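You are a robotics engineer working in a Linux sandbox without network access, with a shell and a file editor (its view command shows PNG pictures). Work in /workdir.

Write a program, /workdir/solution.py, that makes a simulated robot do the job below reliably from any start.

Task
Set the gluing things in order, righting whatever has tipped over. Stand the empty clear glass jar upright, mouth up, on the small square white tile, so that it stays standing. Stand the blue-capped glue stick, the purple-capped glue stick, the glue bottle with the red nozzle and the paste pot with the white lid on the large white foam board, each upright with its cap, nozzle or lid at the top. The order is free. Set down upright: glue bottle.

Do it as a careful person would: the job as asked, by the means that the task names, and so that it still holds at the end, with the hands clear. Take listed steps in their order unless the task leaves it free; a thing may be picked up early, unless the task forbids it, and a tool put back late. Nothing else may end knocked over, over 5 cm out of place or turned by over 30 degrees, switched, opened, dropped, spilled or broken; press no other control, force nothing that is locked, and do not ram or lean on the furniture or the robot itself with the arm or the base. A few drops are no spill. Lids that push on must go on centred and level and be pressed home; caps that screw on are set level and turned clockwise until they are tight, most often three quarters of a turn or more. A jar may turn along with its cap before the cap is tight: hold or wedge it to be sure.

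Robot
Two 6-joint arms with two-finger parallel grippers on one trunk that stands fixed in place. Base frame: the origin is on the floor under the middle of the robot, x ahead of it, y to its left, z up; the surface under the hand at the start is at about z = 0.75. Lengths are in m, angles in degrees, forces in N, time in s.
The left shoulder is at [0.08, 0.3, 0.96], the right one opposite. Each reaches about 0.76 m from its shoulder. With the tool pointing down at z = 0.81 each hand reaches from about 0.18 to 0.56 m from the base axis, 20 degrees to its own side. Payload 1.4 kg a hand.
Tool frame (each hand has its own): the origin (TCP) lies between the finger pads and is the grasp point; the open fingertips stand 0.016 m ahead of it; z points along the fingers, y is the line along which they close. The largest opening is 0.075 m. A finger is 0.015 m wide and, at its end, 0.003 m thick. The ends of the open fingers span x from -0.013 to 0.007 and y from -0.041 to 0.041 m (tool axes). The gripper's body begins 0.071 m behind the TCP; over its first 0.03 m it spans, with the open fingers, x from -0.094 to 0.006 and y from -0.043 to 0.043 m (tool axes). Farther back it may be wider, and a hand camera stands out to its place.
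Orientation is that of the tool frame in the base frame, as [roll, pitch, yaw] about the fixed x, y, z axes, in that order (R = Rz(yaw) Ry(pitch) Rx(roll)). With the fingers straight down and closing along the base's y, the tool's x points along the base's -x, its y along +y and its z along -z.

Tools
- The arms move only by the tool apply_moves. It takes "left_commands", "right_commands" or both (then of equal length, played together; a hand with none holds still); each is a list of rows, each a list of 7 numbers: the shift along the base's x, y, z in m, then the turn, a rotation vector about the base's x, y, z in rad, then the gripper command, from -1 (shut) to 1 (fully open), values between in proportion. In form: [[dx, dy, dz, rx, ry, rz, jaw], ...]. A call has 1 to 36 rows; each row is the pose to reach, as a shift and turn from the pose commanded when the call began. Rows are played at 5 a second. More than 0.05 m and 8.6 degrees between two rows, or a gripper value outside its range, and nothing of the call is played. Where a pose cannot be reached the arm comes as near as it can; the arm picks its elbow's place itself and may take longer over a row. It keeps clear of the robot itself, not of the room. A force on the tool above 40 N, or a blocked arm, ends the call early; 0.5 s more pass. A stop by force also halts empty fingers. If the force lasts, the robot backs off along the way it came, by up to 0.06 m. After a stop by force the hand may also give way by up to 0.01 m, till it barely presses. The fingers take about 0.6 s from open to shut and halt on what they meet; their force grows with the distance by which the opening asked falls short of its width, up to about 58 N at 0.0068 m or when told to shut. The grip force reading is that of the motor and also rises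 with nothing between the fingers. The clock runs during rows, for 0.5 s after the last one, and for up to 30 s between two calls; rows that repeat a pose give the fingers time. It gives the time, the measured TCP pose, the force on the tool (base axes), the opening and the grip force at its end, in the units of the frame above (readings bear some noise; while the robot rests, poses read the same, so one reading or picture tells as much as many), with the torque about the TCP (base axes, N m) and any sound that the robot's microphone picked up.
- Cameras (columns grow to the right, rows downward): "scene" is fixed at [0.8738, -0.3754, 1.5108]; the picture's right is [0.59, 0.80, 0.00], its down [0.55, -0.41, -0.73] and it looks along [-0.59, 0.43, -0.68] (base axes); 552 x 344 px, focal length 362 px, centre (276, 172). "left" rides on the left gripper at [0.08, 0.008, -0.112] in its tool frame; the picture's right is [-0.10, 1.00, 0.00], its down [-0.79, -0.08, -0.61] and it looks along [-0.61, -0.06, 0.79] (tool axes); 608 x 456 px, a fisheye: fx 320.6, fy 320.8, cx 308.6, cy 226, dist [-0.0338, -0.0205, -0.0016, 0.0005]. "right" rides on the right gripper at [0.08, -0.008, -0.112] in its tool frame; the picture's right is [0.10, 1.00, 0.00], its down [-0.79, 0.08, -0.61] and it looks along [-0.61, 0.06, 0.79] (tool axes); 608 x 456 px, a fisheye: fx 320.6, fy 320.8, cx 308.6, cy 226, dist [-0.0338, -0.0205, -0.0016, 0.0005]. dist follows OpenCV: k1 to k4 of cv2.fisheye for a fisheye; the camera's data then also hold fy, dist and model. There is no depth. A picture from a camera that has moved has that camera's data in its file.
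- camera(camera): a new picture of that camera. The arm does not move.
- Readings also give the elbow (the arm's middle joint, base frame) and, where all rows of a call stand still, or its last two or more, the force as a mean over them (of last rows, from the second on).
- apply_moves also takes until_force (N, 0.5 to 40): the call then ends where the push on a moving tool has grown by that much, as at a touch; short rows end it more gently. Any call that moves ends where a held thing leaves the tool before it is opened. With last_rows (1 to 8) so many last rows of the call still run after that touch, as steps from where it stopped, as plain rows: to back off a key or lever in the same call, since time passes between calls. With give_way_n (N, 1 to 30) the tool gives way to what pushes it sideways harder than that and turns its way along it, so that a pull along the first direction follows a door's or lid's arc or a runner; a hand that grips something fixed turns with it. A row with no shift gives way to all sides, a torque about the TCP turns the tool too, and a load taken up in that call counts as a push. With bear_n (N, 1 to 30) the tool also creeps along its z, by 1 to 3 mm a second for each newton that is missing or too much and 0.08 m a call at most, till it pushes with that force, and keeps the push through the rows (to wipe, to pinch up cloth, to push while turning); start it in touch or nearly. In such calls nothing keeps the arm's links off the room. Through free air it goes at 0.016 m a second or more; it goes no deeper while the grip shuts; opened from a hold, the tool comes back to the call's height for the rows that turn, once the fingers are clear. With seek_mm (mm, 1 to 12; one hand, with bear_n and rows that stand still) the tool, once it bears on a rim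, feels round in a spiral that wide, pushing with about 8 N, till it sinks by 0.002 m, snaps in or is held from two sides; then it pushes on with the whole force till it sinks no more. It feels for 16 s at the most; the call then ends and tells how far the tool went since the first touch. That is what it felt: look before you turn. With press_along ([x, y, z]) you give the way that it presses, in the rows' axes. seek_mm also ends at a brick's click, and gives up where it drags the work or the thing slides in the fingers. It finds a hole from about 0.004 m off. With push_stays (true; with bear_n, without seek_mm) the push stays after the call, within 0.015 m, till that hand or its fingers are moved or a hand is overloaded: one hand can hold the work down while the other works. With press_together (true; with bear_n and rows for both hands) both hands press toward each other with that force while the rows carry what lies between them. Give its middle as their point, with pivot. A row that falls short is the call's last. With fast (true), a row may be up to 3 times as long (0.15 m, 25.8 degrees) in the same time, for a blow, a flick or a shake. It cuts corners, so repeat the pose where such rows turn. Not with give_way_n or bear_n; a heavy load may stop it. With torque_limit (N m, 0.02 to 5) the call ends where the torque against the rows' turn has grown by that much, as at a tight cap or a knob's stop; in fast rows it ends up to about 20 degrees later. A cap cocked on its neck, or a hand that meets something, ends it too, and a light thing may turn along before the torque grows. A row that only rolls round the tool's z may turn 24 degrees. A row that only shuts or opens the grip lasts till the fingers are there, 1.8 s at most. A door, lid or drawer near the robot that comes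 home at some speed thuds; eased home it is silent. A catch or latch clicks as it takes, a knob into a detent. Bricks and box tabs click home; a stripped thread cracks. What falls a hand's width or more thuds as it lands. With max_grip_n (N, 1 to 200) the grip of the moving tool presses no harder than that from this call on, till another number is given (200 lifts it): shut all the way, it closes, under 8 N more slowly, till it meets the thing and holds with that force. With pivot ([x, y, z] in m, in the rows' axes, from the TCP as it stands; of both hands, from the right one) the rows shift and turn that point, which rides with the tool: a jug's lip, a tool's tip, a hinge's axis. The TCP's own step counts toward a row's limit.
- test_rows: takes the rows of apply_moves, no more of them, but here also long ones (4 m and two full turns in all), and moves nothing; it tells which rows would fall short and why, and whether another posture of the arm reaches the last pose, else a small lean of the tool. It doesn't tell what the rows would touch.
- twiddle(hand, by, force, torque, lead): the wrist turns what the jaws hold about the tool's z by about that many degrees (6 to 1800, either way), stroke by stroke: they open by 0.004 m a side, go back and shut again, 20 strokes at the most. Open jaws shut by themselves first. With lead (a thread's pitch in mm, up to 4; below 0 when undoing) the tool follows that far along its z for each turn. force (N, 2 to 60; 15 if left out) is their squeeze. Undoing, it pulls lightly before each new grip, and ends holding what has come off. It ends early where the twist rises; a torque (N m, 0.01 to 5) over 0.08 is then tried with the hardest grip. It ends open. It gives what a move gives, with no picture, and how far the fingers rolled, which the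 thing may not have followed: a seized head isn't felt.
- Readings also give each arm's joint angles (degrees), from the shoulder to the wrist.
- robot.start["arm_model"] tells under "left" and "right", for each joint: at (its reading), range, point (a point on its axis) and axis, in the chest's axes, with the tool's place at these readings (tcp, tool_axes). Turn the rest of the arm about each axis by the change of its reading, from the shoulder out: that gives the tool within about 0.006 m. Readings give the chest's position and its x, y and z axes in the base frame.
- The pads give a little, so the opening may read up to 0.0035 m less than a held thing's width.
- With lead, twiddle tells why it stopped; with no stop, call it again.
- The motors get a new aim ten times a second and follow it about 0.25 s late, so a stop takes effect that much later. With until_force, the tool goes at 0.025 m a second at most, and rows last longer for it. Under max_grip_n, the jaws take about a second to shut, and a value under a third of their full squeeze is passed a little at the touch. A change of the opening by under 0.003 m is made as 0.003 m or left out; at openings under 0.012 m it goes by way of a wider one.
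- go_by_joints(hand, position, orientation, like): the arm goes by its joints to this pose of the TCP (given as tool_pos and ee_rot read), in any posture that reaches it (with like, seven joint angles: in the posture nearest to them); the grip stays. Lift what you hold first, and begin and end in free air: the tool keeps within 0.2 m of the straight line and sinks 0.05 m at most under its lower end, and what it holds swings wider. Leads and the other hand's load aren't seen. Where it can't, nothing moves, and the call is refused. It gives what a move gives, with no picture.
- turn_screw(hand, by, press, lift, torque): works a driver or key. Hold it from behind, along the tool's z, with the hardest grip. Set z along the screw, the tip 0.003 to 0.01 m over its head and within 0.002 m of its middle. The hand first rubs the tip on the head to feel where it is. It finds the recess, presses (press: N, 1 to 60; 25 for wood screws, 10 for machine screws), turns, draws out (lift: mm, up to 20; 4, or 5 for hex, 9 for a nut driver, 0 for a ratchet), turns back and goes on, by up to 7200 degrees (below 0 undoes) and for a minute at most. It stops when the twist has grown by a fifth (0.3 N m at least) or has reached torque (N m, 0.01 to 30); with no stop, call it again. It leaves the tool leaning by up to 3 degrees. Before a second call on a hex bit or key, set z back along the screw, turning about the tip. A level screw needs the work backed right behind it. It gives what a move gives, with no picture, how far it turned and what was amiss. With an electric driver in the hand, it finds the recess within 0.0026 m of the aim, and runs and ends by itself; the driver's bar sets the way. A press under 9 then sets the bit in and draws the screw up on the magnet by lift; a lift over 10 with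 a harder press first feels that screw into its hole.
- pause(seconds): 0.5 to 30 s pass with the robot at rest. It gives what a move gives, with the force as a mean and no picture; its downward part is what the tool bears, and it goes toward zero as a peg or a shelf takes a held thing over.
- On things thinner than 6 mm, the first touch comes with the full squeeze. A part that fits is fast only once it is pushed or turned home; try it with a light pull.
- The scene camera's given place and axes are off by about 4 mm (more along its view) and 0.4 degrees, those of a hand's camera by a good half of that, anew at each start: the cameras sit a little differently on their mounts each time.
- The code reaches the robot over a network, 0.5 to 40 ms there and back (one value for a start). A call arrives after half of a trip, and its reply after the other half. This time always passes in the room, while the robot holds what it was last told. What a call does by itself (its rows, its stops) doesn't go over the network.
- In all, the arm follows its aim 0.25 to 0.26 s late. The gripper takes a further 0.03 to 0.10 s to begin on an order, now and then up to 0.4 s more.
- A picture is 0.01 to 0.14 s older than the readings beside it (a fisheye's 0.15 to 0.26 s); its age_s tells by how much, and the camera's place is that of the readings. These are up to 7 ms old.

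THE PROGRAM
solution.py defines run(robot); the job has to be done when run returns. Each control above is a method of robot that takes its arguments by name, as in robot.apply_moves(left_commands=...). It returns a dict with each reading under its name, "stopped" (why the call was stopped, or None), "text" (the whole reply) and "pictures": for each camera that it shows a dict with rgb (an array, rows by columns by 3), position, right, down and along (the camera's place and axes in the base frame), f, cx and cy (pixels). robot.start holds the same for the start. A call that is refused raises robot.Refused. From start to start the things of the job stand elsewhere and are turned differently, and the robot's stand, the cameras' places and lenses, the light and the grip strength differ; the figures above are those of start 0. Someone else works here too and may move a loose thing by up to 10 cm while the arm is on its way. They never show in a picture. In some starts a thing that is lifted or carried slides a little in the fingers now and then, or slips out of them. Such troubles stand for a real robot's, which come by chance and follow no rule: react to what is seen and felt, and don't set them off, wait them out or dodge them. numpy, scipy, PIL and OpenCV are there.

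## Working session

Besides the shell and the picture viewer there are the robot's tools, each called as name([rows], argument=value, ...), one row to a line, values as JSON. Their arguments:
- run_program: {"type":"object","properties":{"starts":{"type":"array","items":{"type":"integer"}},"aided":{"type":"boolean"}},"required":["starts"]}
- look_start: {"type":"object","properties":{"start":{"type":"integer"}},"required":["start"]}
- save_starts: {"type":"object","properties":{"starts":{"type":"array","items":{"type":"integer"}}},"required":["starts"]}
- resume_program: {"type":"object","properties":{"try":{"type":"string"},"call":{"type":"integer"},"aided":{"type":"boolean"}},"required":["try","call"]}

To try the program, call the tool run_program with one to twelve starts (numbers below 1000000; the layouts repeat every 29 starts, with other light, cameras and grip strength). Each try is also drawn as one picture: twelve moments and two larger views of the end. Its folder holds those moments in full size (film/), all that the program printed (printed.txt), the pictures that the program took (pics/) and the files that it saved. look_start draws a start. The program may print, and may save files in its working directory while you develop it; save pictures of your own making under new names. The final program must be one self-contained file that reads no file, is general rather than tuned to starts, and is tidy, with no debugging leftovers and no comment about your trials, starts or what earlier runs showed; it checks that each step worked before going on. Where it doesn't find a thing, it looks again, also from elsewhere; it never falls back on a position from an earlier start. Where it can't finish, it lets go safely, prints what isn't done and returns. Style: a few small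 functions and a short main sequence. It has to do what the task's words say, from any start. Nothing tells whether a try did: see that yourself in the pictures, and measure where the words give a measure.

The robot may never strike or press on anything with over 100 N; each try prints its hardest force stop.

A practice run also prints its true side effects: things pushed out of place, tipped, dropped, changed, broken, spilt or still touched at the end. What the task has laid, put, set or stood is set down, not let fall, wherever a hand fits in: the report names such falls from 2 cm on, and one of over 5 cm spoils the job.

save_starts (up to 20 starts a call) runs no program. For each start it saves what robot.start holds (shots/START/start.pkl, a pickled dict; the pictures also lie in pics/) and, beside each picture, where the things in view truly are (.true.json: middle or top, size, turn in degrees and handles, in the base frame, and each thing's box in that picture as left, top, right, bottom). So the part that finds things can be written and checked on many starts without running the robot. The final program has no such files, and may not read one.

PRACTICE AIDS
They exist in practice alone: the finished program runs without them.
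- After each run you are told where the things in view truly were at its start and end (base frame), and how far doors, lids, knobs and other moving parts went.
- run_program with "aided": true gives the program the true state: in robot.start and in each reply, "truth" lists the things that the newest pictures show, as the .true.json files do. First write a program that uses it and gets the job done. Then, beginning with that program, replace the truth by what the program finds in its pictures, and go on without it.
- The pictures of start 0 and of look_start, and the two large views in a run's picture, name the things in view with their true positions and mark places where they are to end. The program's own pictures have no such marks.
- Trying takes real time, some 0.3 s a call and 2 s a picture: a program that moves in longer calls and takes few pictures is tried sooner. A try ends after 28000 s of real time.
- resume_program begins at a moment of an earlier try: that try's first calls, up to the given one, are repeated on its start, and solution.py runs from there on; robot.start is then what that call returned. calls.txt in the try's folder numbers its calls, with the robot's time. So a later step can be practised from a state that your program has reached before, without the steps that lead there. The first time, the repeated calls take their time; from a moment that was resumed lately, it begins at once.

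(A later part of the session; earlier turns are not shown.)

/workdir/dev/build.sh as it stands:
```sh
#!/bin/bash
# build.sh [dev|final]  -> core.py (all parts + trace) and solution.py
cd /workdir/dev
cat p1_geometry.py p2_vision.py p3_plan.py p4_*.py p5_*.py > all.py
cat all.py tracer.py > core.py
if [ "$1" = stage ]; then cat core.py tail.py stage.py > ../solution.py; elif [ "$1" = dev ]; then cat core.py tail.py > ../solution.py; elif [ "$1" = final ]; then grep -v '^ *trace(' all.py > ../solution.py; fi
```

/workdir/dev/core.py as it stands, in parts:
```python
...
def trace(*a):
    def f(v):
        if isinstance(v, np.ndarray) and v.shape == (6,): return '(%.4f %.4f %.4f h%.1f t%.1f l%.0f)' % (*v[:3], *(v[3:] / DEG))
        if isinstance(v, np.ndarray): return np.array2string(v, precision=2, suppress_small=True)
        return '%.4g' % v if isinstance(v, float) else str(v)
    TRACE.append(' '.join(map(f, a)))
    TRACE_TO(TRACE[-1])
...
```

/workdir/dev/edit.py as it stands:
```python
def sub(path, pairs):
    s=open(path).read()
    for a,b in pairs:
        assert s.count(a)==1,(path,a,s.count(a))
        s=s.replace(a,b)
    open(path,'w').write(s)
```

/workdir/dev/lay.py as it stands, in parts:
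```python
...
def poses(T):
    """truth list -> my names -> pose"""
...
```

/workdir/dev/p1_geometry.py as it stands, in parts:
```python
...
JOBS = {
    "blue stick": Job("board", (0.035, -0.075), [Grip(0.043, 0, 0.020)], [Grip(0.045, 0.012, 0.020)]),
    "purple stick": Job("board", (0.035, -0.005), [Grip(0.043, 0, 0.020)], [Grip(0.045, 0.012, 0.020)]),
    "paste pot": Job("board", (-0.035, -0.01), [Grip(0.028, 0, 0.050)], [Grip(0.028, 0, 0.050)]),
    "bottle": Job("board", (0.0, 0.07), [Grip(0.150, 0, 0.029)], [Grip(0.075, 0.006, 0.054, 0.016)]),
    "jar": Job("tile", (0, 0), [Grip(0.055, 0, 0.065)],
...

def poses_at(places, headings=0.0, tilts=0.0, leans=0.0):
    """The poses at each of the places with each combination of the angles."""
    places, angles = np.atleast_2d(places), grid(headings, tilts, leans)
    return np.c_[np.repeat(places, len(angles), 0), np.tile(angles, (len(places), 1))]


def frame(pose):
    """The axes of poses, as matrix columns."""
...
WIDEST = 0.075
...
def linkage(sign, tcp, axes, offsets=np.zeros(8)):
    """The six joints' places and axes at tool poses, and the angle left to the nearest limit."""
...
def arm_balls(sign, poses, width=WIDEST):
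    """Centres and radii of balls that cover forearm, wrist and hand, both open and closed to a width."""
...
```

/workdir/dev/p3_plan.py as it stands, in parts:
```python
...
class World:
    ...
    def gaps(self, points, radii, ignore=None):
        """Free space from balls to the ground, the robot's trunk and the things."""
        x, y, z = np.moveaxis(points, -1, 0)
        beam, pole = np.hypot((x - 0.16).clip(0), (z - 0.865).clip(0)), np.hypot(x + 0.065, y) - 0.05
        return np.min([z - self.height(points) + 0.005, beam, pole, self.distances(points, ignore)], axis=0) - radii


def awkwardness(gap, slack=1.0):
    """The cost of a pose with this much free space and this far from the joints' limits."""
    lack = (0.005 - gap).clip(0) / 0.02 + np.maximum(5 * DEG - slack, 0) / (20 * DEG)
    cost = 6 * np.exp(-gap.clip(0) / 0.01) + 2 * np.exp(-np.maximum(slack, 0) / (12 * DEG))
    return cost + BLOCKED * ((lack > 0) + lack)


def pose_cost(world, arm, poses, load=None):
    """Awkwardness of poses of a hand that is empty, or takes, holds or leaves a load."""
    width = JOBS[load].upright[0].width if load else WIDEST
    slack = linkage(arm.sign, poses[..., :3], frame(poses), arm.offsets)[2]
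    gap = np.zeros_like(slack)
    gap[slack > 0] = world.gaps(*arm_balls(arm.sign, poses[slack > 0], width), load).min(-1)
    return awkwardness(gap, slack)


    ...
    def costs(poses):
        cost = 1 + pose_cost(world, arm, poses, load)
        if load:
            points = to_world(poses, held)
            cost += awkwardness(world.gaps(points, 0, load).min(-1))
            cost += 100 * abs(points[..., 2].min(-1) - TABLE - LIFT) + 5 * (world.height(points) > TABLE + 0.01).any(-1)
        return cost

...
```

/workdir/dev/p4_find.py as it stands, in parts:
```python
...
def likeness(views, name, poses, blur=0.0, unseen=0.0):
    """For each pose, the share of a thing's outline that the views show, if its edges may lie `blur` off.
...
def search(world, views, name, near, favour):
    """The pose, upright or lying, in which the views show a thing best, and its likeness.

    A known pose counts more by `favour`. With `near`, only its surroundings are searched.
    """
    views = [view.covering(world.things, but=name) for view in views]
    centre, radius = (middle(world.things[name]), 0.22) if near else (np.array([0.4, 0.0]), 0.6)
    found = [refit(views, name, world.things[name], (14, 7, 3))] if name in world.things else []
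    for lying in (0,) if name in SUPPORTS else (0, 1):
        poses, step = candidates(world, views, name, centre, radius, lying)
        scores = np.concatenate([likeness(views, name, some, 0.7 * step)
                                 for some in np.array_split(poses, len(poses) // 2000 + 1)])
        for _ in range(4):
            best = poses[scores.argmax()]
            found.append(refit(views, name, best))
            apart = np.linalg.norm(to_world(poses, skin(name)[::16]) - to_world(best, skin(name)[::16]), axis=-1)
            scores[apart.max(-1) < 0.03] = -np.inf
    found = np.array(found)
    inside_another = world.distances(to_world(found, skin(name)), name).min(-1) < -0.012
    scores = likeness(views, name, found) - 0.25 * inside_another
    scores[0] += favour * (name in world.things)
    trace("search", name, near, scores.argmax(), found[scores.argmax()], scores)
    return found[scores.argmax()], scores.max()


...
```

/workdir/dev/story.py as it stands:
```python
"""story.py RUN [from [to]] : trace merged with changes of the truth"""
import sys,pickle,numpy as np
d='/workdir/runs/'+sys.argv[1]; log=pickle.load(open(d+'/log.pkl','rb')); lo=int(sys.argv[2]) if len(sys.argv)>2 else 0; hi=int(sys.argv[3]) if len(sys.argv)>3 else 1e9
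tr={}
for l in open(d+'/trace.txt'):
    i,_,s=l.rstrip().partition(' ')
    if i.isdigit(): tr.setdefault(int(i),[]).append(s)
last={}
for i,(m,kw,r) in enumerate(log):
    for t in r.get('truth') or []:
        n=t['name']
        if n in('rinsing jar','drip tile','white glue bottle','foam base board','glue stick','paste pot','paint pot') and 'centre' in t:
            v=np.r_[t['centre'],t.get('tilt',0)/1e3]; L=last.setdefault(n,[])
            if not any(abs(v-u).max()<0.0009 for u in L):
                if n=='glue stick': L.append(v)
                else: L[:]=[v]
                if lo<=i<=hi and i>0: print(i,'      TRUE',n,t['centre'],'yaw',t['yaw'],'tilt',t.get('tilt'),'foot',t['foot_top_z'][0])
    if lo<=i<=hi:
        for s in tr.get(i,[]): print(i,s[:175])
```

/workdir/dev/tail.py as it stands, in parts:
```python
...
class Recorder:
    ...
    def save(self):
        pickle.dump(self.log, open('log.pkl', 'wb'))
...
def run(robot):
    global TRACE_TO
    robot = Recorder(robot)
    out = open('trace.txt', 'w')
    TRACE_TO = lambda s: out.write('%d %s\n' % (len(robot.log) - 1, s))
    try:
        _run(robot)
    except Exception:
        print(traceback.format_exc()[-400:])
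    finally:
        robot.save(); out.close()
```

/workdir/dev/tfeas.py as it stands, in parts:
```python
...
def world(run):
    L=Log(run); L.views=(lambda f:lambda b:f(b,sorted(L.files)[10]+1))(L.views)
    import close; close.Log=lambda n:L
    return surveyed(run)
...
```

run_program(starts=[50,51,52,53,54,55,56,57], aided=true)

```text
start 50: the program did not end by itself; ended at 520 s after 238 calls; force stops 0; side effects: none; picture: runs/023_start50/film.png
truly, at the start (base frame, m): rinsing jar middle [0.541, 0.395, 0.782], turned -89.0 degrees; drip tile middle [0.316, 0.313, 0.753], turned -123.0 degrees; white glue bottle middle [0.465, 0.181, 0.837], turned 95.0 degrees; foam base board top [0.38, -0.026, 0.755], turned -90.0 degrees; glue stick middle [0.53, -0.066, 0.791], turned -90.0 degrees; glue stick middle [0.55, 0.024, 0.791], turned -90.0 degrees; paste pot middle [0.39, 0.174, 0.775], turned -90.0 degrees; paper swim ring middle [0.58, -0.285, 0.75], its own corners [[0.569, -0.274, 0.75], [0.569, -0.296, 0.75], [0.591, -0.296, 0.75], [0.591, -0.274, 0.75]], 100% lying open; paper swim ring middle [0.585, -0.215, 0.75], its own corners [[0.574, -0.204, 0.75], [0.574, -0.226, 0.75], [0.596, -0.226, 0.75], [0.596, -0.204, 0.75]], 100% lying open; glue stick cap middle [0.53, -0.066, 0.822], turned -90.0 degrees; wooden parasol stand middle [0.65, -0.245, 0.763], turned -90.0 degrees; paint pot lid middle [0.43, 0.394, 0.797], turned -90.0 degrees; blue glue stick knob middle [0.53, -0.066, 0.756], turned to -0.0 degrees (shut 0.0, open 720.0); paint pot middle [0.43, 0.394, 0.775], turned -90.0 degrees; foam base board middle [0.38, -0.026, 0.752], turned -90.0 degrees; glue stick cap middle [0.55, 0.024, 0.822], turned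 -90.0 degrees
truly, at the end (base frame, m): rinsing jar middle [0.541, 0.395, 0.782], turned -89.0 degrees; drip tile middle [0.316, 0.313, 0.753], turned -123.0 degrees; white glue bottle middle [0.379, 0.041, 0.842], turned 51.0 degrees; glue stick middle [0.418, -0.099, 0.796], turned -30.0 degrees; glue stick middle [0.55, 0.024, 0.791], turned -90.0 degrees; paste pot middle [0.346, -0.036, 0.78], turned -179.0 degrees; paste pot lid middle [0.346, -0.036, 0.802], turned -179.0 degrees; glue stick cap middle [0.418, -0.099, 0.827], turned -30.0 degrees; foam base board middle [0.38, -0.026, 0.752], turned -90.0 degrees; glue stick cap middle [0.55, 0.024, 0.822], turned -90.0 degrees; blue glue stick knob middle [0.418, -0.099, 0.761], turned to -0.0 degrees (shut 0.0, open 720.0); purple glue stick knob middle [0.55, 0.024, 0.756], turned to -0.0 degrees (shut 0.0, open 720.0); paint pot lid middle [0.43, 0.394, 0.797], turned -90.0 degrees; paper slide middle [0.656, 0.163, 0.761], its own corners [[0.6, 0.208, 0.758], [0.585, 0.173, 0.758], [0.694, 0.132, 0.75], [0.705, 0.157, 0.75]], 75% lying open; paint pot middle [0.43, 0.394, 0.775], turned -90.0 degrees; paper swim ring middle [0.693, -0.002, 0.75], its own corners [[0.682, 0.009, 0.75], [0.682, -0.013, 0.75], [0.704, -0.013, 0.75], [0.704, 0.009, 0.75]], 100% lying open
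truly, parts that move: blue glue stick knob turns from 0 (shut) to 720 (open) degrees: -0 at the start, -0 to -0 on the way, -0 at the end; purple glue stick knob turns from 0 (shut) to 720 (open) degrees: -0 at the start, -0 to -0 on the way, -0 at the end; black binder clip jaw turns from 0 (shut) to 38 (open) degrees: -0 at the start, -0 to -0 on the way, -0 at the end
Looking again, since the purple stick is not seen in its place.
Looking again, since the purple stick is not seen in its place.

start 51: the program ran to its end; ended at 639 s after 328 calls; force stops 0; side effects: none; picture: runs/023_start51/film.png
truly, at the start (base frame, m): rinsing jar middle [0.541, 0.35, 0.782], turned -89.0 degrees; drip tile middle [0.341, 0.351, 0.753], turned -10.0 degrees; white glue bottle middle [0.488, 0.111, 0.837], turned 109.0 degrees; foam base board top [0.38, -0.071, 0.755], turned -90.0 degrees; glue stick middle [0.53, -0.111, 0.791], turned -90.0 degrees; glue stick middle [0.55, -0.021, 0.791], turned -90.0 degrees; paste pot middle [0.39, 0.129, 0.775], turned -90.0 degrees; paper swim ring middle [0.58, -0.285, 0.75], its own corners [[0.569, -0.274, 0.75], [0.569, -0.296, 0.75], [0.591, -0.296, 0.75], [0.591, -0.274, 0.75]], 100% lying open; glue stick cap middle [0.53, -0.111, 0.822], turned -90.0 degrees; paper swim ring middle [0.585, -0.215, 0.75], its own corners [[0.574, -0.204, 0.75], [0.574, -0.226, 0.75], [0.596, -0.226, 0.75], [0.596, -0.204, 0.75]], 100% lying open; blue glue stick knob middle [0.53, -0.111, 0.756], turned to -0.0 degrees (shut 0.0, open 720.0); foam base board middle [0.38, -0.071, 0.752], turned -90.0 degrees; wooden parasol stand middle [0.65, -0.245, 0.763], turned -90.0 degrees; paint pot lid middle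 [0.43, 0.349, 0.797], turned -90.0 degrees; paint pot middle [0.43, 0.349, 0.775], turned -90.0 degrees; glue stick cap middle [0.55, -0.021, 0.822], turned -90.0 degrees
truly, at the end (base frame, m): rinsing jar middle [0.34, 0.347, 0.8], turned -15.0 degrees; drip tile middle [0.341, 0.351, 0.753], turned -10.0 degrees; white glue bottle middle [0.38, -0.003, 0.842], turned 33.0 degrees; foam base board top [0.38, -0.071, 0.755], turned -90.0 degrees; glue stick middle [0.418, -0.146, 0.796], turned -165.0 degrees; glue stick middle [0.419, -0.083, 0.796], turned -136.0 degrees; paste pot middle [0.346, -0.084, 0.78], turned -105.0 degrees; paint pot lid middle [0.43, 0.349, 0.797], turned -90.0 degrees; paint pot middle [0.43, 0.349, 0.775], turned -90.0 degrees
truly, parts that move: blue glue stick knob turns from 0 (shut) to 720 (open) degrees: -0 at the start, -0 to -0 on the way, 0 at the end; purple glue stick knob turns from 0 (shut) to 720 (open) degrees: -0 at the start, -0 to -0 on the way, 0 at the end; black binder clip jaw turns from 0 (shut) to 38 (open) degrees: -0 at the start, -0 to -0 on the way, -0 at the end; black binder clip upper wire turns from 0 (shut) to 160 (open) degrees: -0 at the start, -0 to -0 on the way, -0 at the end
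All things stand in their places.

start 52: the program did not end by itself; ended at 523 s after 255 calls; force stops 0; side effects: none; picture: runs/023_start52/film.png
truly, at the start (base frame, m): rinsing jar middle [0.541, 0.381, 0.782], turned -89.0 degrees; drip tile middle [0.34, 0.397, 0.753], turned -66.0 degrees; white glue bottle middle [0.499, 0.106, 0.837], turned -85.0 degrees; foam base board top [0.38, -0.04, 0.755], turned -90.0 degrees; glue stick middle [0.53, -0.08, 0.791], turned -90.0 degrees; glue stick middle [0.55, 0.01, 0.791], turned -90.0 degrees; paste pot middle [0.39, 0.16, 0.775], turned -90.0 degrees; paper swim ring middle [0.58, -0.285, 0.75], its own corners [[0.569, -0.274, 0.75], [0.569, -0.296, 0.75], [0.591, -0.296, 0.75], [0.591, -0.274, 0.75]], 100% lying open; paper swim ring middle [0.585, -0.215, 0.75], its own corners [[0.574, -0.204, 0.75], [0.574, -0.226, 0.75], [0.596, -0.226, 0.75], [0.596, -0.204, 0.75]], 100% lying open; glue stick cap middle [0.53, -0.08, 0.822], turned -90.0 degrees; paint pot lid middle [0.43, 0.38, 0.797], turned -90.0 degrees; paint pot middle [0.43, 0.38, 0.775], turned -90.0 degrees; wooden parasol stand middle [0.65, -0.245, 0.763], turned -90.0 degrees; blue glue stick knob middle [0.53, -0.08, 0.756], turned to -0.0 degrees (shut 0.0, open 720.0); foam base board middle [0.38, -0.04, 0.752], turned -90.0 degrees; glue stick cap middle [0.55, 0.01, 0.822], turned -90.0 degrees
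truly, at the end (base frame, m): rinsing jar middle [0.541, 0.381, 0.782], turned -89.0 degrees; drip tile middle [0.34, 0.397, 0.753], turned -66.0 degrees; white glue bottle middle [0.42, 0.035, 0.842], turned -132.0 degrees; foam base board top [0.381, -0.04, 0.755], turned -90.0 degrees; glue stick middle [0.415, -0.115, 0.796], turned -133.0 degrees; glue stick middle [0.379, -0.041, 0.796], turned 166.0 degrees; paste pot middle [0.343, -0.006, 0.78], turned -90.0 degrees; glue stick cap middle [0.379, -0.041, 0.827], turned 166.0 degrees; paste pot lid middle [0.343, -0.006, 0.802], turned -90.0 degrees; glue stick cap middle [0.415, -0.115, 0.827], turned -133.0 degrees; purple glue stick knob middle [0.379, -0.041, 0.761], turned to 0.1 degrees (shut 0.0, open 720.0); foam base board middle [0.381, -0.04, 0.752], turned -90.0 degrees; blue glue stick knob middle [0.415, -0.115, 0.761], turned to -0.0 degrees (shut 0.0, open 720.0); paper slide middle [0.656, 0.163, 0.761], its own corners [[0.6, 0.208, 0.758], [0.585, 0.173, 0.758], [0.694, 0.132, 0.75], [0.705, 0.157, 0.75]], 75% lying open; paint pot lid middle [0.43, 0.38, 0.797], turned -90.0 degrees; paper swim ring middle [0.693, -0.002, 0.75], its own corners [[0.682, 0.009, 0.75], [0.682, -0.013, 0.75], [0.704, -0.013, 0.75], [0.704, 0.009, 0.75]], 100% lying open
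truly, parts that move: blue glue stick knob turns from 0 (shut) to 720 (open) degrees: -0 at the start, -0 to -0 on the way, -0 at the end; purple glue stick knob turns from 0 (shut) to 720 (open) degrees: -0 at the start, -0 to 0.1 on the way, 0.1 at the end; black binder clip jaw turns from 0 (shut) to 38 (open) degrees: -0 at the start, -0 to -0 on the way, -0 at the end; black binder clip upper wire turns from 0 (shut) to 160 (open) degrees: -0 at the start, -0 to -0 on the way, -0 at the end
Looking again, since stopped in row 5 (left hand): the held thing left the tool; the commanded pose is now the measured one.

start 53: the program ran to its end; ended at 867 s after 399 calls; force stops 0; side effects: none; picture: runs/023_start53/film.png
truly, at the start (base frame, m): rinsing jar middle [0.541, 0.187, 0.782], turned -89.0 degrees; drip tile middle [0.347, 0.111, 0.753], turned -9.0 degrees; white glue bottle middle [0.427, 0.069, 0.837], turned -96.0 degrees; foam base board top [0.38, -0.234, 0.755], turned -90.0 degrees; glue stick middle [0.53, -0.274, 0.791], turned -90.0 degrees; glue stick middle [0.55, -0.184, 0.791], turned -90.0 degrees; paste pot middle [0.39, -0.034, 0.775], turned -90.0 degrees; paint pot lid middle [0.43, 0.186, 0.797], turned -90.0 degrees; foam base board middle [0.38, -0.234, 0.752], turned -90.0 degrees; glue stick cap middle [0.53, -0.274, 0.822], turned -90.0 degrees; paint pot middle [0.43, 0.186, 0.775], turned -90.0 degrees; blue glue stick knob middle [0.53, -0.274, 0.756], turned to -0.0 degrees (shut 0.0, open 720.0); glue stick cap middle [0.55, -0.184, 0.822], turned -90.0 degrees; purple glue stick knob middle [0.55, -0.184, 0.756], turned to -0.0 degrees (shut 0.0, open 720.0); paper swim ring middle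 [0.58, -0.335, 0.75], its own corners [[0.569, -0.324, 0.75], [0.569, -0.346, 0.75], [0.591, -0.346, 0.75], [0.591, -0.324, 0.75]], 100% lying open; paper swim ring middle [0.585, -0.265, 0.75], its own corners [[0.574, -0.254, 0.75], [0.574, -0.276, 0.75], [0.596, -0.276, 0.75], [0.596, -0.254, 0.75]], 100% lying open
truly, at the end (base frame, m): rinsing jar middle [0.346, 0.11, 0.8], turned -85.0 degrees; drip tile middle [0.347, 0.111, 0.753], turned -9.0 degrees; white glue bottle middle [0.383, -0.17, 0.842], turned -154.0 degrees; foam base board top [0.381, -0.234, 0.755], turned -90.0 degrees; glue stick middle [0.416, -0.309, 0.796], turned -92.0 degrees; glue stick middle [0.417, -0.239, 0.796], turned -75.0 degrees; paste pot middle [0.349, -0.245, 0.78], turned -150.0 degrees; glue stick cap middle [0.416, -0.309, 0.827], turned -92.0 degrees; blue glue stick knob middle [0.416, -0.309, 0.761], turned to -0.0 degrees (shut 0.0, open 720.0); paste pot lid middle [0.349, -0.245, 0.802], turned -150.0 degrees; glue stick cap middle [0.417, -0.239, 0.827], turned -75.0 degrees; foam base board middle [0.381, -0.234, 0.752], turned -90.0 degrees; purple glue stick knob middle [0.417, -0.239, 0.761], turned to 0.1 degrees (shut 0.0, open 720.0)
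truly, parts that move: blue glue stick knob turns from 0 (shut) to 720 (open) degrees: -0 at the start, -0 to -0 on the way, -0 at the end; purple glue stick knob turns from 0 (shut) to 720 (open) degrees: -0 at the start, -0 to 0.1 on the way, 0.1 at the end; black binder clip jaw turns from 0 (shut) to 38 (open) degrees: -0 at the start, -0 to -0 on the way, -0 at the end; black binder clip upper wire turns from 0 (shut) to 160 (open) degrees: -0 at the start, -0 to -0 on the way, -0 at the end; black binder clip lower wire turns from 0 (shut) to 160 (open) degrees: -0 at the start, -0 to -0 on the way, -0 at the end; hot glue rod slides from 0 (shut) to 45 (open) mm: 0 at the start, 0 to 0 on the way, 0 at the end
Looking again, since stopped in row 5 (left hand): the held thing left the tool; the commanded pose is now the measured one.
Looking again, since stopped in row 16 (left hand): the held thing left the tool; the commanded pose is now the measured one.
Looking again, since the jar has moved.
All things stand in their places.

start 54: the program ran to its end; ended at 629 s after 324 calls; force stops 0; side effects: none; picture: runs/023_start54/film.png
truly, at the start (base frame, m): rinsing jar middle [0.541, 0.255, 0.782], turned -89.0 degrees; drip tile middle [0.352, 0.168, 0.753], turned 118.0 degrees; white glue bottle middle [0.497, 0.02, 0.837], turned -111.0 degrees; foam base board top [0.38, -0.166, 0.755], turned -90.0 degrees; glue stick middle [0.53, -0.206, 0.791], turned -90.0 degrees; glue stick middle [0.55, -0.116, 0.791], turned -90.0 degrees; paste pot middle [0.39, 0.034, 0.775], turned -90.0 degrees; paint pot lid middle [0.43, 0.254, 0.797], turned -90.0 degrees; paint pot middle [0.43, 0.254, 0.775], turned -90.0 degrees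; glue stick cap middle [0.53, -0.206, 0.822], turned -90.0 degrees; foam base board middle [0.38, -0.166, 0.752], turned -90.0 degrees; blue glue stick knob middle [0.53, -0.206, 0.756], turned to -0.0 degrees (shut 0.0, open 720.0); paper swim ring middle [0.585, -0.365, 0.75], its own corners [[0.574, -0.354, 0.75], [0.574, -0.376, 0.75], [0.596, -0.376, 0.75], [0.596, -0.354, 0.75]], 100% lying open; glue stick cap middle [0.55, -0.116, 0.822], turned -90.0 degrees; paper swim ring middle [0.58, -0.435, 0.75], its own corners [[0.569, -0.424, 0.75], [0.569, -0.446, 0.75], [0.591, -0.446, 0.75], [0.591, -0.424, 0.75]], 100% lying open; purple glue stick knob middle [0.55, -0.116, 0.756], turned to -0.0 degrees (shut 0.0, open 720.0)
truly, at the end (base frame, m): rinsing jar middle [0.352, 0.171, 0.8], turned -165.0 degrees; drip tile middle [0.352, 0.168, 0.753], turned 118.0 degrees; white glue bottle middle [0.379, -0.1, 0.842], turned -168.0 degrees; foam base board top [0.381, -0.166, 0.755], turned -90.0 degrees; glue stick middle [0.418, -0.243, 0.796], turned -74.0 degrees; glue stick middle [0.416, -0.17, 0.796], turned -15.0 degrees; paste pot middle [0.347, -0.18, 0.78], turned -90.0 degrees; glue stick cap middle [0.418, -0.243, 0.827], turned -74.0 degrees; paint pot lid middle [0.43, 0.254, 0.797], turned -90.0 degrees; paper swim ring middle [0.58, -0.435, 0.75], its own corners [[0.569, -0.424, 0.75], [0.569, -0.446, 0.75], [0.591, -0.446, 0.75], [0.591, -0.424, 0.75]], 100% lying open; paint pot middle [0.43, 0.254, 0.775], turned -90.0 degrees; blue glue stick knob middle [0.418, -0.243, 0.761], turned to -0.0 degrees (shut 0.0, open 720.0); paste pot lid middle [0.347, -0.18, 0.802], turned -90.0 degrees
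truly, parts that move: blue glue stick knob turns from 0 (shut) to 720 (open) degrees: -0 at the start, -0 to -0 on the way, -0 at the end; purple glue stick knob turns from 0 (shut) to 720 (open) degrees: -0 at the start, -0 to -0 on the way, 0 at the end; black binder clip upper wire turns from 0 (shut) to 160 (open) degrees: -0 at the start, -0 to -0 on the way, -0 at the end; black binder clip jaw turns from 0 (shut) to 38 (open) degrees: -0 at the start, -0 to -0 on the way, -0 at the end; black binder clip lower wire turns from 0 (shut) to 160 (open) degrees: -0 at the start, -0 to -0 on the way, -0 at the end
All things stand in their places.

start 55: the program ran to its end; ended at 659 s after 335 calls; force stops 0; side effects: none; picture: runs/023_start55/film.png
truly, at the start (base frame, m): rinsing jar middle [0.591, 0.295, 0.782], turned -89.0 degrees; drip tile middle [0.37, 0.201, 0.753], turned -74.0 degrees; white glue bottle middle [0.562, 0.039, 0.837], turned -83.0 degrees; foam base board top [0.43, -0.126, 0.755], turned -90.0 degrees; glue stick middle [0.58, -0.166, 0.791], turned -90.0 degrees; glue stick middle [0.6, -0.076, 0.791], turned -90.0 degrees; paste pot middle [0.44, 0.074, 0.775], turned -90.0 degrees; paint pot lid middle [0.48, 0.294, 0.797], turned -90.0 degrees; paint pot middle [0.48, 0.294, 0.775], turned -90.0 degrees; foam base board middle [0.43, -0.126, 0.752], turned -90.0 degrees; glue stick cap middle [0.58, -0.166, 0.822], turned -90.0 degrees; paste pot lid middle [0.44, 0.074, 0.797], turned -90.0 degrees; blue glue stick knob middle [0.58, -0.166, 0.756], turned to -0.0 degrees (shut 0.0, open 720.0); paper swim ring middle [0.63, -0.335, 0.75], its own corners [[0.619, -0.324, 0.75], [0.619, -0.346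, 0.75], [0.641, -0.346, 0.75], [0.641, -0.324, 0.75]], 100% lying open; paper swim ring middle [0.635, -0.265, 0.75], its own corners [[0.624, -0.254, 0.75], [0.624, -0.276, 0.75], [0.646, -0.276, 0.75], [0.646, -0.254, 0.75]], 100% lying open; glue stick cap middle [0.6, -0.076, 0.822], turned -90.0 degrees
truly, at the end (base frame, m): rinsing jar middle [0.372, 0.2, 0.8], turned -165.0 degrees; drip tile middle [0.37, 0.201, 0.753], turned -74.0 degrees; white glue bottle middle [0.435, -0.062, 0.842], turned -167.0 degrees; foam base board top [0.43, -0.126, 0.755], turned -90.0 degrees; glue stick middle [0.467, -0.201, 0.796], turned -90.0 degrees; glue stick middle [0.467, -0.129, 0.796], turned -165.0 degrees; paste pot middle [0.398, -0.134, 0.78], turned -105.0 degrees; paint pot lid middle [0.48, 0.294, 0.797], turned -90.0 degrees; paint pot middle [0.48, 0.294, 0.775], turned -90.0 degrees; glue stick cap middle [0.467, -0.201, 0.827], turned -90.0 degrees
truly, parts that move: blue glue stick knob turns from 0 (shut) to 720 (open) degrees: -0 at the start, -0 to -0 on the way, -0 at the end; purple glue stick knob turns from 0 (shut) to 720 (open) degrees: -0 at the start, -0 to -0 on the way, -0 at the end; black binder clip jaw turns from 0 (shut) to 38 (open) degrees: -0 at the start, -0 to -0 on the way, -0 at the end; black binder clip upper wire turns from 0 (shut) to 160 (open) degrees: -0 at the start, -0 to -0 on the way, -0 at the end; black binder clip lower wire turns from 0 (shut) to 160 (open) degrees: -0 at the start, -0 to -0 on the way, -0 at the end
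All things stand in their places.

start 56: the program ran to its end; ended at 827 s after 417 calls; force stops 0; side effects: none; picture: runs/023_start56/film.png
truly, at the start (base frame, m): rinsing jar middle [0.541, 0.113, 0.782], turned -89.0 degrees; drip tile middle [0.352, -0.026, 0.753], turned -14.0 degrees; white glue bottle middle [0.479, -0.049, 0.837], turned -108.0 degrees; foam base board top [0.38, -0.308, 0.755], turned -90.0 degrees; glue stick middle [0.53, -0.348, 0.791], turned -90.0 degrees; glue stick middle [0.55, -0.258, 0.791], turned -90.0 degrees; paste pot middle [0.39, -0.108, 0.775], turned -90.0 degrees; foam base board middle [0.38, -0.308, 0.752], turned -90.0 degrees; glue stick cap middle [0.53, -0.348, 0.822], turned -90.0 degrees; glue stick cap middle [0.55, -0.258, 0.822], turned -90.0 degrees; blue glue stick knob middle [0.53, -0.348, 0.756], turned to -0.0 degrees (shut 0.0, open 720.0); purple glue stick knob middle [0.55, -0.258, 0.756], turned to -0.0 degrees (shut 0.0, open 720.0); paint pot lid middle [0.43, 0.112, 0.797], turned -90.0 degrees; paste pot lid middle [0.39, -0.108, 0.797], turned -90.0 degrees; paint pot middle [0.43, 0.112, 0.775], turned -90.0 degrees; paper swim ring middle [0.585, -0.315, 0.75], its own corners [[0.574, -0.304, 0.75], [0.574, -0.326, 0.75], [0.596, -0.326, 0.75], [0.596, -0.304, 0.75]], 100% lying open
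truly, at the end (base frame, m): rinsing jar middle [0.356, -0.028, 0.8], turned 175.0 degrees; drip tile middle [0.352, -0.026, 0.753], turned -14.0 degrees; white glue bottle middle [0.382, -0.238, 0.842], turned -128.0 degrees; foam base board top [0.38, -0.308, 0.755], turned -90.0 degrees; glue stick middle [0.421, -0.382, 0.796], turned 29.0 degrees; glue stick middle [0.42, -0.317, 0.796], turned -105.0 degrees; paste pot middle [0.348, -0.319, 0.78], turned -90.0 degrees; glue stick cap middle [0.421, -0.382, 0.827], turned 29.0 degrees; paste pot lid middle [0.348, -0.319, 0.802], turned -90.0 degrees; glue stick cap middle [0.42, -0.317, 0.827], turned -105.0 degrees; blue glue stick knob middle [0.421, -0.382, 0.761], turned to 0.2 degrees (shut 0.0, open 720.0); foam base board middle [0.38, -0.308, 0.752], turned -90.0 degrees; purple glue stick knob middle [0.42, -0.317, 0.761], turned to -0.0 degrees (shut 0.0, open 720.0); paper swim ring middle [0.58, -0.385, 0.75], its own corners [[0.569, -0.374, 0.75], [0.569, -0.396, 0.75], [0.591, -0.396, 0.75], [0.591, -0.374, 0.75]], 100% lying open
truly, parts that move: blue glue stick knob turns from 0 (shut) to 720 (open) degrees: -0 at the start, -0 to 0.2 on the way, 0.2 at the end; purple glue stick knob turns from 0 (shut) to 720 (open) degrees: -0 at the start, -0 to -0 on the way, -0 at the end; black binder clip jaw turns from 0 (shut) to 38 (open) degrees: -0 at the start, -0 to -0 on the way, -0 at the end; black binder clip upper wire turns from 0 (shut) to 160 (open) degrees: -0 at the start, -0 to -0 on the way, -0 at the end; black binder clip lower wire turns from 0 (shut) to 160 (open) degrees: -0 at the start, -0 to -0 on the way, -0 at the end
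Looking again, since the jar has shifted in the fingers.
All things stand in their places.

start 57: the program ran to its end; ended at 904 s after 444 calls; force stops 0; side effects: none; picture: runs/023_start57/film.png
truly, at the start (base frame, m): rinsing jar middle [0.591, 0.258, 0.782], turned -89.0 degrees; drip tile middle [0.379, 0.229, 0.753], turned -11.0 degrees; white glue bottle middle [0.548, -0.066, 0.837], turned 89.0 degrees; foam base board top [0.43, -0.163, 0.755], turned -90.0 degrees; glue stick middle [0.58, -0.203, 0.791], turned -90.0 degrees; glue stick middle [0.6, -0.113, 0.791], turned -90.0 degrees; paste pot middle [0.44, 0.037, 0.775], turned -90.0 degrees; paint pot lid middle [0.48, 0.257, 0.797], turned -90.0 degrees; paint pot middle [0.48, 0.257, 0.775], turned -90.0 degrees; foam base board middle [0.43, -0.163, 0.752], turned -90.0 degrees; glue stick cap middle [0.58, -0.203, 0.822], turned -90.0 degrees; blue glue stick knob middle [0.58, -0.203, 0.756], turned to -0.0 degrees (shut 0.0, open 720.0); paper swim ring middle [0.635, -0.315, 0.75], its own corners [[0.624, -0.304, 0.75], [0.624, -0.326, 0.75], [0.646, -0.326, 0.75], [0.646, -0.304, 0.75]], 100% lying open; paste pot lid middle [0.44, 0.037, 0.797], turned -90.0 degrees; glue stick cap middle [0.6, -0.113, 0.822], turned -90.0 degrees; paper swim ring middle [0.63, -0.385, 0.75], its own corners [[0.619, -0.374, 0.75], [0.619, -0.396, 0.75], [0.641, -0.396, 0.75], [0.641, -0.374, 0.75]], 100% lying open
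truly, at the end (base frame, m): rinsing jar middle [0.38, 0.224, 0.8], turned -163.0 degrees; drip tile middle [0.379, 0.229, 0.753], turned -11.0 degrees; white glue bottle middle [0.433, -0.095, 0.842], turned 134.0 degrees; foam base board top [0.43, -0.163, 0.755], turned -90.0 degrees; glue stick middle [0.468, -0.239, 0.796], turned -90.0 degrees; glue stick middle [0.392, -0.233, 0.796], turned -60.0 degrees; paste pot middle [0.396, -0.177, 0.78], turned -105.0 degrees; glue stick cap middle [0.392, -0.233, 0.827], turned -60.0 degrees; glue stick cap middle [0.468, -0.239, 0.827], turned -90.0 degrees; paint pot lid middle [0.48, 0.257, 0.797], turned -90.0 degrees; purple glue stick knob middle [0.392, -0.233, 0.761], turned to 0.0 degrees (shut 0.0, open 720.0); paint pot middle [0.48, 0.257, 0.775], turned -90.0 degrees
truly, parts that move: blue glue stick knob turns from 0 (shut) to 720 (open) degrees: -0 at the start, -0 to -0 on the way, 0 at the end; purple glue stick knob turns from 0 (shut) to 720 (open) degrees: -0 at the start, -0 to -0 on the way, 0 at the end; black binder clip jaw turns from 0 (shut) to 38 (open) degrees: -0 at the start, -0 to -0 on the way, -0 at the end; black binder clip upper wire turns from 0 (shut) to 160 (open) degrees: -0 at the start, -0 to -0 on the way, -0 at the end
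Looking again, since the jar is not seen in its place.
Looking again, since the jar seems to lie the other way round.
Looking again, since the hand fell short of its pose.
Looking again, since the hand fell short of its pose.
All things stand in their places.
```

```bash
cd /workdir/dev && ./build.sh final; for s in 50 52; do echo "== $s"; ls -la --time-style=full-iso ../runs/023_start$s | cut -c24-; cat ../runs/023_start$s/printed.txt | tail -5; tail -4 ../runs/023_start$s/calls.txt | cut -c1-200; ls ../runs/023_start$s/pics | wc -l; tail -5 ../runs/023_start$s/trace.txt | cut -c1-200; done; free -m; df -h /workdir /tmp | cat; dmesg 2>/dev/null | tail -5; cat /sys/fs/cgroup/memory.max /sys/fs/cgroup/memory.events /sys/fs/cgroup/memory.peak 2>/dev/null
```

```text
== 50

nt    4096 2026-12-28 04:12:10.798163203 +0000 .
nt    4096 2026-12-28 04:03:47.550139144 +0000 ..
nt    4964 1970-01-01 00:00:00.000000000 +0000 calls.txt
nt    4096 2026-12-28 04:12:10.778163202 +0000 film
nt 1499976 1970-01-01 00:00:00.000000000 +0000 film.png
nt    4096 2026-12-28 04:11:44.524877562 +0000 pics
nt     128 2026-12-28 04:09:01.913150332 +0000 printed.txt
nt   68591 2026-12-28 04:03:47.556933195 +0000 solution.py
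nt       0 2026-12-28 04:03:48.334139182 +0000 trace.txt
Looking again, since the purple stick is not seen in its place.
Looking again, since the purple stick is not seen in its place.
235 515.6 s apply_moves
236 518.7 s apply_moves
237 519.7 s pause
238 519.7 s camera
116
== 52

nt    4096 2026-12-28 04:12:24.326163849 +0000 .
nt    4096 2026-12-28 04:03:47.550139144 +0000 ..
nt    5361 1970-01-01 00:00:00.000000000 +0000 calls.txt
nt    4096 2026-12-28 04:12:24.306163848 +0000 film
nt 1519182 1970-01-01 00:00:00.000000000 +0000 film.png
nt    4096 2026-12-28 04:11:49.118512087 +0000 pics
nt     125 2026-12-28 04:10:06.105930776 +0000 printed.txt
nt   68591 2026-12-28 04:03:21.936608648 +0000 solution.py
nt       0 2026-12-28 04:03:22.702137956 +0000 trace.txt
Looking again, since stopped in row 5 (left hand): the held thing left the tool; the commanded pose is now the measured one.
252 519.0 s apply_moves
253 522.2 s apply_moves
254 523.2 s pause
255 523.2 s camera
118
               total        used        free      shared  buff/cache   available
Mem:            3984         339        3619          13         251        3644
Swap:              0           0           0
Filesystem      Size  Used Avail Use% Mounted on
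/dev/vda        252G  9.3G   72G  12% /
/dev/vda        252G  9.3G   72G  12% /
```

```bash
cd /workdir/dev && PYTHONPATH=. python - <<'E'
from edit import sub
sub('p1_geometry.py',[
('''def poses_at(''','''def batches(rows):
    """Rows in pieces that are small enough to work on at once."""
    return np.array_split(rows, len(rows) // 1000 + 1)


def poses_at('''),
])
sub('p3_plan.py',[
('''    width = JOBS[load].upright[0].width if load else WIDEST
    slack = linkage(arm.sign, poses[..., :3], frame(poses), arm.offsets)[2]
    gap = np.zeros_like(slack)
    gap[slack > 0] = world.gaps(*arm_balls(arm.sign, poses[slack > 0], width), load).min(-1)
    return awkwardness(gap, slack)
''','''    width, costs = JOBS[load].upright[0].width if load else WIDEST, []
    for some in batches(poses.reshape(-1, 6)):
        slack = linkage(arm.sign, some[:, :3], frame(some), arm.offsets)[2]
        gap = np.zeros_like(slack)
        gap[slack > 0] = world.gaps(*arm_balls(arm.sign, some[slack > 0], width), load).min(-1)
        costs.append(awkwardness(gap, slack))
    return np.concatenate(costs).reshape(poses.shape[:-1])
'''),
])
sub('p4_find.py',[
('''        scores = np.concatenate([likeness(views, name, some, 0.7 * step)
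                                 for some in np.array_split(poses, len(poses) // 2000 + 1)])
''','''        scores = np.concatenate([likeness(views, name, some, 0.7 * step) for some in batches(poses)])
'''),
])
sub('tail.py',[("out = open('trace.txt', 'w')","out = open('trace.txt', 'w', buffering=1)"),
("        robot.save(); out.close()","        import resource; trace('RSS', resource.getrusage(0).ru_maxrss // 1000, 'cpu', int(time.process_time()))\n        robot.save(); out.close()")])
E
./build.sh && python tmem.py 023_start51; python rep.py 023 2>&1 | sed -E 's/[0-9]+:mouth 0(, |$)//g' | cut -c1-900
```

```text
survey (11 views) now 166 MB, peak 178 MB rss max 294
blue stick 1.2s now 166 MB, peak 177 MB rss max 294
purple stick 1.2s now 166 MB, peak 177 MB rss max 294
paste pot 1.2s now 166 MB, peak 177 MB rss max 294
bottle 1.0s now 166 MB, peak 177 MB rss max 294
jar 4.4s now 166 MB, peak 208 MB rss max 323
023_start50 
023_start51 45:blue/R2 89:purp/L3 133:past/L4 167:bott/L1 205:jar/L14 251:jar/L5
   low 45:mouth 0.3549, 45:mouth 0.4375, 328:mouth 0.3264, 
   settles 41, over tol 47, max 10.6
023_start52 
023_start53 46:blue/R2 81:purp/R2 117:past/R4 154:bott/L2 [177 STOP stopped in row 5 (left hand): the held thing left the tool; the c] [180 TROUBLE stopped in row 5 (left hand): the held thing left the tool; th] 206:bott/L2 247:jar/L13 [268 STOP stopped in row 16 (left hand): the held thing left the tool; the ] [271 TROUBLE stopped in row 16 (left hand): the held thing left the tool; t] 295:jar/L4 [298 TROUBLE the jar has moved] 323:jar/L2
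   low 46:mouth 0.4836, 295:Sjar* 0.71, 298:Sjar* 0.85, 399:mouth 0.1942, 
   held 69:blue 2mm 0.81/0.21, 139:past 8mm 0.36/0.06, 342:jar 31mm 0.87/0.55
   settles 39, over tol 34, max 11.8
023_start54 46:blue/R2 82:purp/R2 123:past/L4 160:bott/L1 199:jar/L13 240:jar/L6
   low 46:mouth 0.5608, 324:mouth 0.3896, 
   settles 43, over tol 38, max 10.3
023_start55 46:blue/R2 81:purp/R3 121:past/R4 156:bott/L2 206:jar/L14 250:jar/L7
   low 46:mouth 0.3314, 335:mouth 0.4062, 
   settles 42, over tol 47, max 11.0
023_start56 65:blue/R2 109:purp/R2 146:past/R4 184:bott/R2 218:jar/L12 259:jar/R4 [311 TROUBLE the jar has shifted in the fingers] 334:jar/L10
   low 45:mouth 0.4891, 45:Sjar 0.53, 276:jar 0.41, 417:mouth 0.2437, 
   held 291:jar 0mm 0.19/-0.01
   settles 46, over tol 53, max 11.2
023_start57 46:blue/R2 84:past/L4 118:bott/R2 155:purp/R6 199:jar/L14 [206 TROUBLE the jar is not seen in its place] 219:jar/L15 [232 TROUBLE the jar seems to lie the other way round] 245:jar/L15 [261 TROUBLE the hand fell short of its pose] 274:jar/L15 [290 TROUBLE the hand fell short of its pose] 303:jar/L15 363:jar/L5
   low 46:mouth 0.3981, 97:past 0.30, 144:boar 0.37, 171:purp 0.39, 205:jar 0.10, 219:Sjar* 0.58, 219:mouth 0.3378, 231:jar 0.33, 274:mouth 0.5762, 303:mouth 0.4276, 315:jar 0.20, 444:mouth 0.3387, 
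   settles 44, over tol 66, max 19.1
```

```bash
cd /workdir/dev && python story.py 023_start57 199 345 | grep -v "search \(paint\|bott\|tile\|past\|board\)" | cut -c1-190
```

```text
199 sight purple stick (0.3896 -0.2381 0.7550 h60.0 t0.0 l0) (0.3902 -0.2372 0.7558 h60.0 t-0.0 l0) 0.5511
199 plan jar left 13.86 (0.5967 0.2582 0.7830 h1.5 t155.0 l0) (0.4574 0.3997 0.7830 h105.0 t155.0 l0)
201       TRUE rinsing jar [0.671, 0.268, 0.783] yaw -86.0 tilt 90 foot 0.745
203 search jar True 0 (0.5520 0.2601 0.7830 h1.5 t90.0 l0) [ 0.57  0.18  0.16 -0.05 -0.12  0.27  0.04  0.15  0.25]
205 sight jar (0.5467 0.2569 0.7830 h1.5 t90.0 l0) (0.5457 0.2599 0.7836 h1.6 t90.0 l0) 0.1024
206 TROUBLE the jar is not seen in its place
219 mouth 0
219 search jar True 5 (0.6284 0.2644 0.7830 h4.2 t90.0 l-0) [0.36 0.33 0.16 0.2  0.1  0.58 0.41 0.45 0.54]
219 mouth 0.3378
219 plan jar left 15.35 (0.6783 0.2681 0.7830 h4.2 t145.0 l0) (0.4274 0.4597 0.7830 h105.0 t145.0 l0)
222 search jar True 0 (0.6365 0.2620 0.7830 h5.8 t90.0 l0) [ 1.    0.06  0.24  0.13 -0.02  0.06  0.23  0.06  0.04]
224 sight jar (0.6284 0.2644 0.7830 h4.2 t90.0 l0) (0.6323 0.2620 0.7847 h5.6 t90.0 l0) 0.6897
225 settle 1.104
227 sight jar (0.6323 0.2620 0.7830 h5.6 t90.0 l0) (0.6358 0.2640 0.7841 h3.9 t90.0 l0) 0.6543
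228       TRUE rinsing jar [0.673, 0.271, 0.782] yaw -91.0 tilt 91 foot 0.749
228 settle 6.258
229 settle 1.176
231 sight jar (0.6358 0.2640 0.7830 h3.9 t90.0 l0) (0.6355 0.2641 0.7848 h3.8 t90.0 l0) 0.3336
231 settle 1.336
232 TROUBLE the jar seems to lie the other way round
245 search jar True 0 (0.6323 0.2702 0.7830 h0.4 t90.0 l0) [0.73 0.33 0.29 0.05 0.12 0.58 0.58 0.37 0.33]
245 mouth 0.6015
245 plan jar left 15.45 (0.6823 0.2705 0.7830 h0.4 t145.0 l0) (0.4274 0.4597 0.7830 h105.0 t145.0 l0)
248 search jar True 0 (0.6360 0.2681 0.7830 h0.7 t90.0 l0) [ 1.02  0.03  0.06  0.28  0.15  0.03 -0.17  0.23  0.  ]
250 sight jar (0.6323 0.2702 0.7830 h0.4 t90.0 l0) (0.6347 0.2693 0.7841 h-0.2 t90.0 l0) 0.6977
251 settle 1.869
252 settle 0.8965
254 sight jar (0.6347 0.2693 0.7830 h-0.2 t90.0 l0) (0.6382 0.2701 0.7825 h-0.8 t90.0 l0) 0.6796
255 settle 8.968
256 settle 8.823
257 settle 8.764
258 settle 2.51
259 settle 13.31
261 TROUBLE the hand fell short of its pose
274 search jar True 0 (0.6317 0.2703 0.7830 h-0.4 t90.0 l0) [0.73 0.32 0.29 0.02 0.1  0.58 0.46 0.45 0.4 ]
274 mouth 0.5762
274 plan jar left 15.39 (0.6817 0.2700 0.7830 h-0.4 t145.0 l0) (0.4274 0.4597 0.7830 h105.0 t145.0 l0)
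277 search jar True 0 (0.6359 0.2681 0.7830 h0.8 t90.0 l0) [0.97 0.03 0.15 0.04 0.09 0.09 0.13 0.16 0.12]
279 sight jar (0.6317 0.2703 0.7830 h-0.4 t90.0 l0) (0.6347 0.2696 0.7843 h-0.0 t90.0 l0) 0.6979
280 settle 2.218
281 settle 1.447
283 sight jar (0.6347 0.2696 0.7830 h-0.0 t90.0 l0) (0.6369 0.2699 0.7834 h-0.2 t90.0 l-0) 0.6425
284 settle 9.308
285 settle 6.774
286 settle 8.582
287 settle 7.304
288 settle 12.59
290 TROUBLE the hand fell short of its pose
303 search jar True 0 (0.6315 0.2705 0.7830 h-0.2 t90.0 l0) [0.74 0.34 0.26 0.1  0.04 0.59 0.52 0.45 0.3 ]
303 mouth 0.4276
303 plan jar left 15.37 (0.6815 0.2703 0.7830 h-0.2 t145.0 l0) (0.4274 0.4597 0.7830 h105.0 t145.0 l0)
306 search jar True 0 (0.6357 0.2691 0.7830 h0.5 t90.0 l0) [ 0.98  0.16 -0.01  0.33  0.2  -0.06  0.05 -0.03  0.08]
308 sight jar (0.6315 0.2705 0.7830 h-0.2 t90.0 l0) (0.6374 0.2688 0.7824 h0.4 t90.0 l0) 0.6977
309 settle 1.066
311 sight jar (0.6374 0.2688 0.7830 h0.4 t90.0 l0) (0.6356 0.2702 0.7841 h-0.2 t90.0 l0) 0.6827
312       TRUE rinsing jar [0.673, 0.271, 0.783] yaw -91.0 tilt 91 foot 0.749
312 settle 8.047
313       TRUE rinsing jar [0.673, 0.271, 0.782] yaw -91.0 tilt 91 foot 0.749
313 settle 0.4379
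315 sight jar (0.6356 0.2702 0.7830 h-0.2 t90.0 l0) (0.6353 0.2702 0.7842 h-0.3 t90.0 l0) 0.2013
315 settle 1.118
316       TRUE rinsing jar [0.673, 0.269, 0.786] yaw -92.0 tilt 87 foot 0.751
316 grip jar 0.0656
319       TRUE rinsing jar [0.674, 0.269, 0.786] yaw -92.0 tilt 88 foot 0.751
319 settle 19.15
320       TRUE rinsing jar [0.674, 0.269, 0.8] yaw -92.0 tilt 88 foot 0.766
320 settle 5.148
321       TRUE rinsing jar [0.672, 0.269, 0.799] yaw -92.0 tilt 89 foot 0.765
321 settle 18.13
322       TRUE rinsing jar [0.675, 0.269, 0.803] yaw -92.0 tilt 88 foot 0.768
322 settle 14.32
323       TRUE rinsing jar [0.676, 0.269, 0.814] yaw -92.0 tilt 88 foot 0.78
323 settle 6.168
324       TRUE rinsing jar [0.679, 0.268, 0.821] yaw -92.0 tilt 87 foot 0.786
325       TRUE rinsing jar [0.675, 0.269, 0.81] yaw -92.0 tilt 88 foot 0.775
326 slide jar 0 0.5911 0.3911 0.1594
326 held jar (0.6261 0.2711 0.8107 h-0.5 t91.6 l-0) 65.6
327       TRUE rinsing jar [0.673, 0.269, 0.82] yaw -92.0 tilt 88 foot 0.786
327 settle 5.87
328       TRUE rinsing jar [0.68, 0.268, 0.843] yaw -92.0 tilt 86 foot 0.806
328 settle 11.47
329       TRUE rinsing jar [0.678, 0.268, 0.823] yaw -92.0 tilt 87 foot 0.788
329 settle 12.93
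330       TRUE rinsing jar [0.666, 0.269, 0.803] yaw -92.0 tilt 90 foot 0.769
330 settle 14.8
331       TRUE rinsing jar [0.677, 0.269, 0.838] yaw -92.0 tilt 87 foot 0.803
331 settle 7.588
333       TRUE rinsing jar [0.677, 0.269, 0.839] yaw -92.0 tilt 87 foot 0.803
334 slide jar 0 0.6742 0.4742 0.2579
334 held jar (0.6269 0.2711 0.8370 h-0.5 t90.2 l-0) 65.6
335       TRUE rinsing jar [0.581, 0.331, 0.827] yaw -59.0 tilt 85 foot 0.789
335 settle 2.531
336       TRUE rinsing jar [0.578, 0.332, 0.826] yaw -58.0 tilt 86 foot 0.789
336 settle 1.81
337       TRUE rinsing jar [0.579, 0.333, 0.826] yaw -58.0 tilt 86 foot 0.789
337 settle 1.315
339 slide jar 0 0.4408 0.2408 0.1199
339 held jar (0.5428 0.3104 0.8238 h33.1 t89.3 l1) 65.6
340       TRUE rinsing jar [0.484, 0.409, 0.83] yaw -25.0 tilt 86 foot 0.793
340 settle 3.735
341       TRUE rinsing jar [0.478, 0.412, 0.826] yaw -25.0 tilt 86 foot 0.789
341 settle 3.311
342       TRUE rinsing jar [0.479, 0.411, 0.826] yaw -25.0 tilt 86 foot 0.79
342 settle 1.687
343       TRUE rinsing jar [0.48, 0.411, 0.826] yaw -25.0 tilt 86 foot 0.79
343 settle 0.864
344       TRUE rinsing jar [0.481, 0.411, 0.827] yaw -25.0 tilt 86 foot 0.791
345 slide jar 0 0.5514 0.3514 0.1566
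345 held jar (0.4637 0.3713 0.8234 h66.4 t89.6 l-0) 65.6
```

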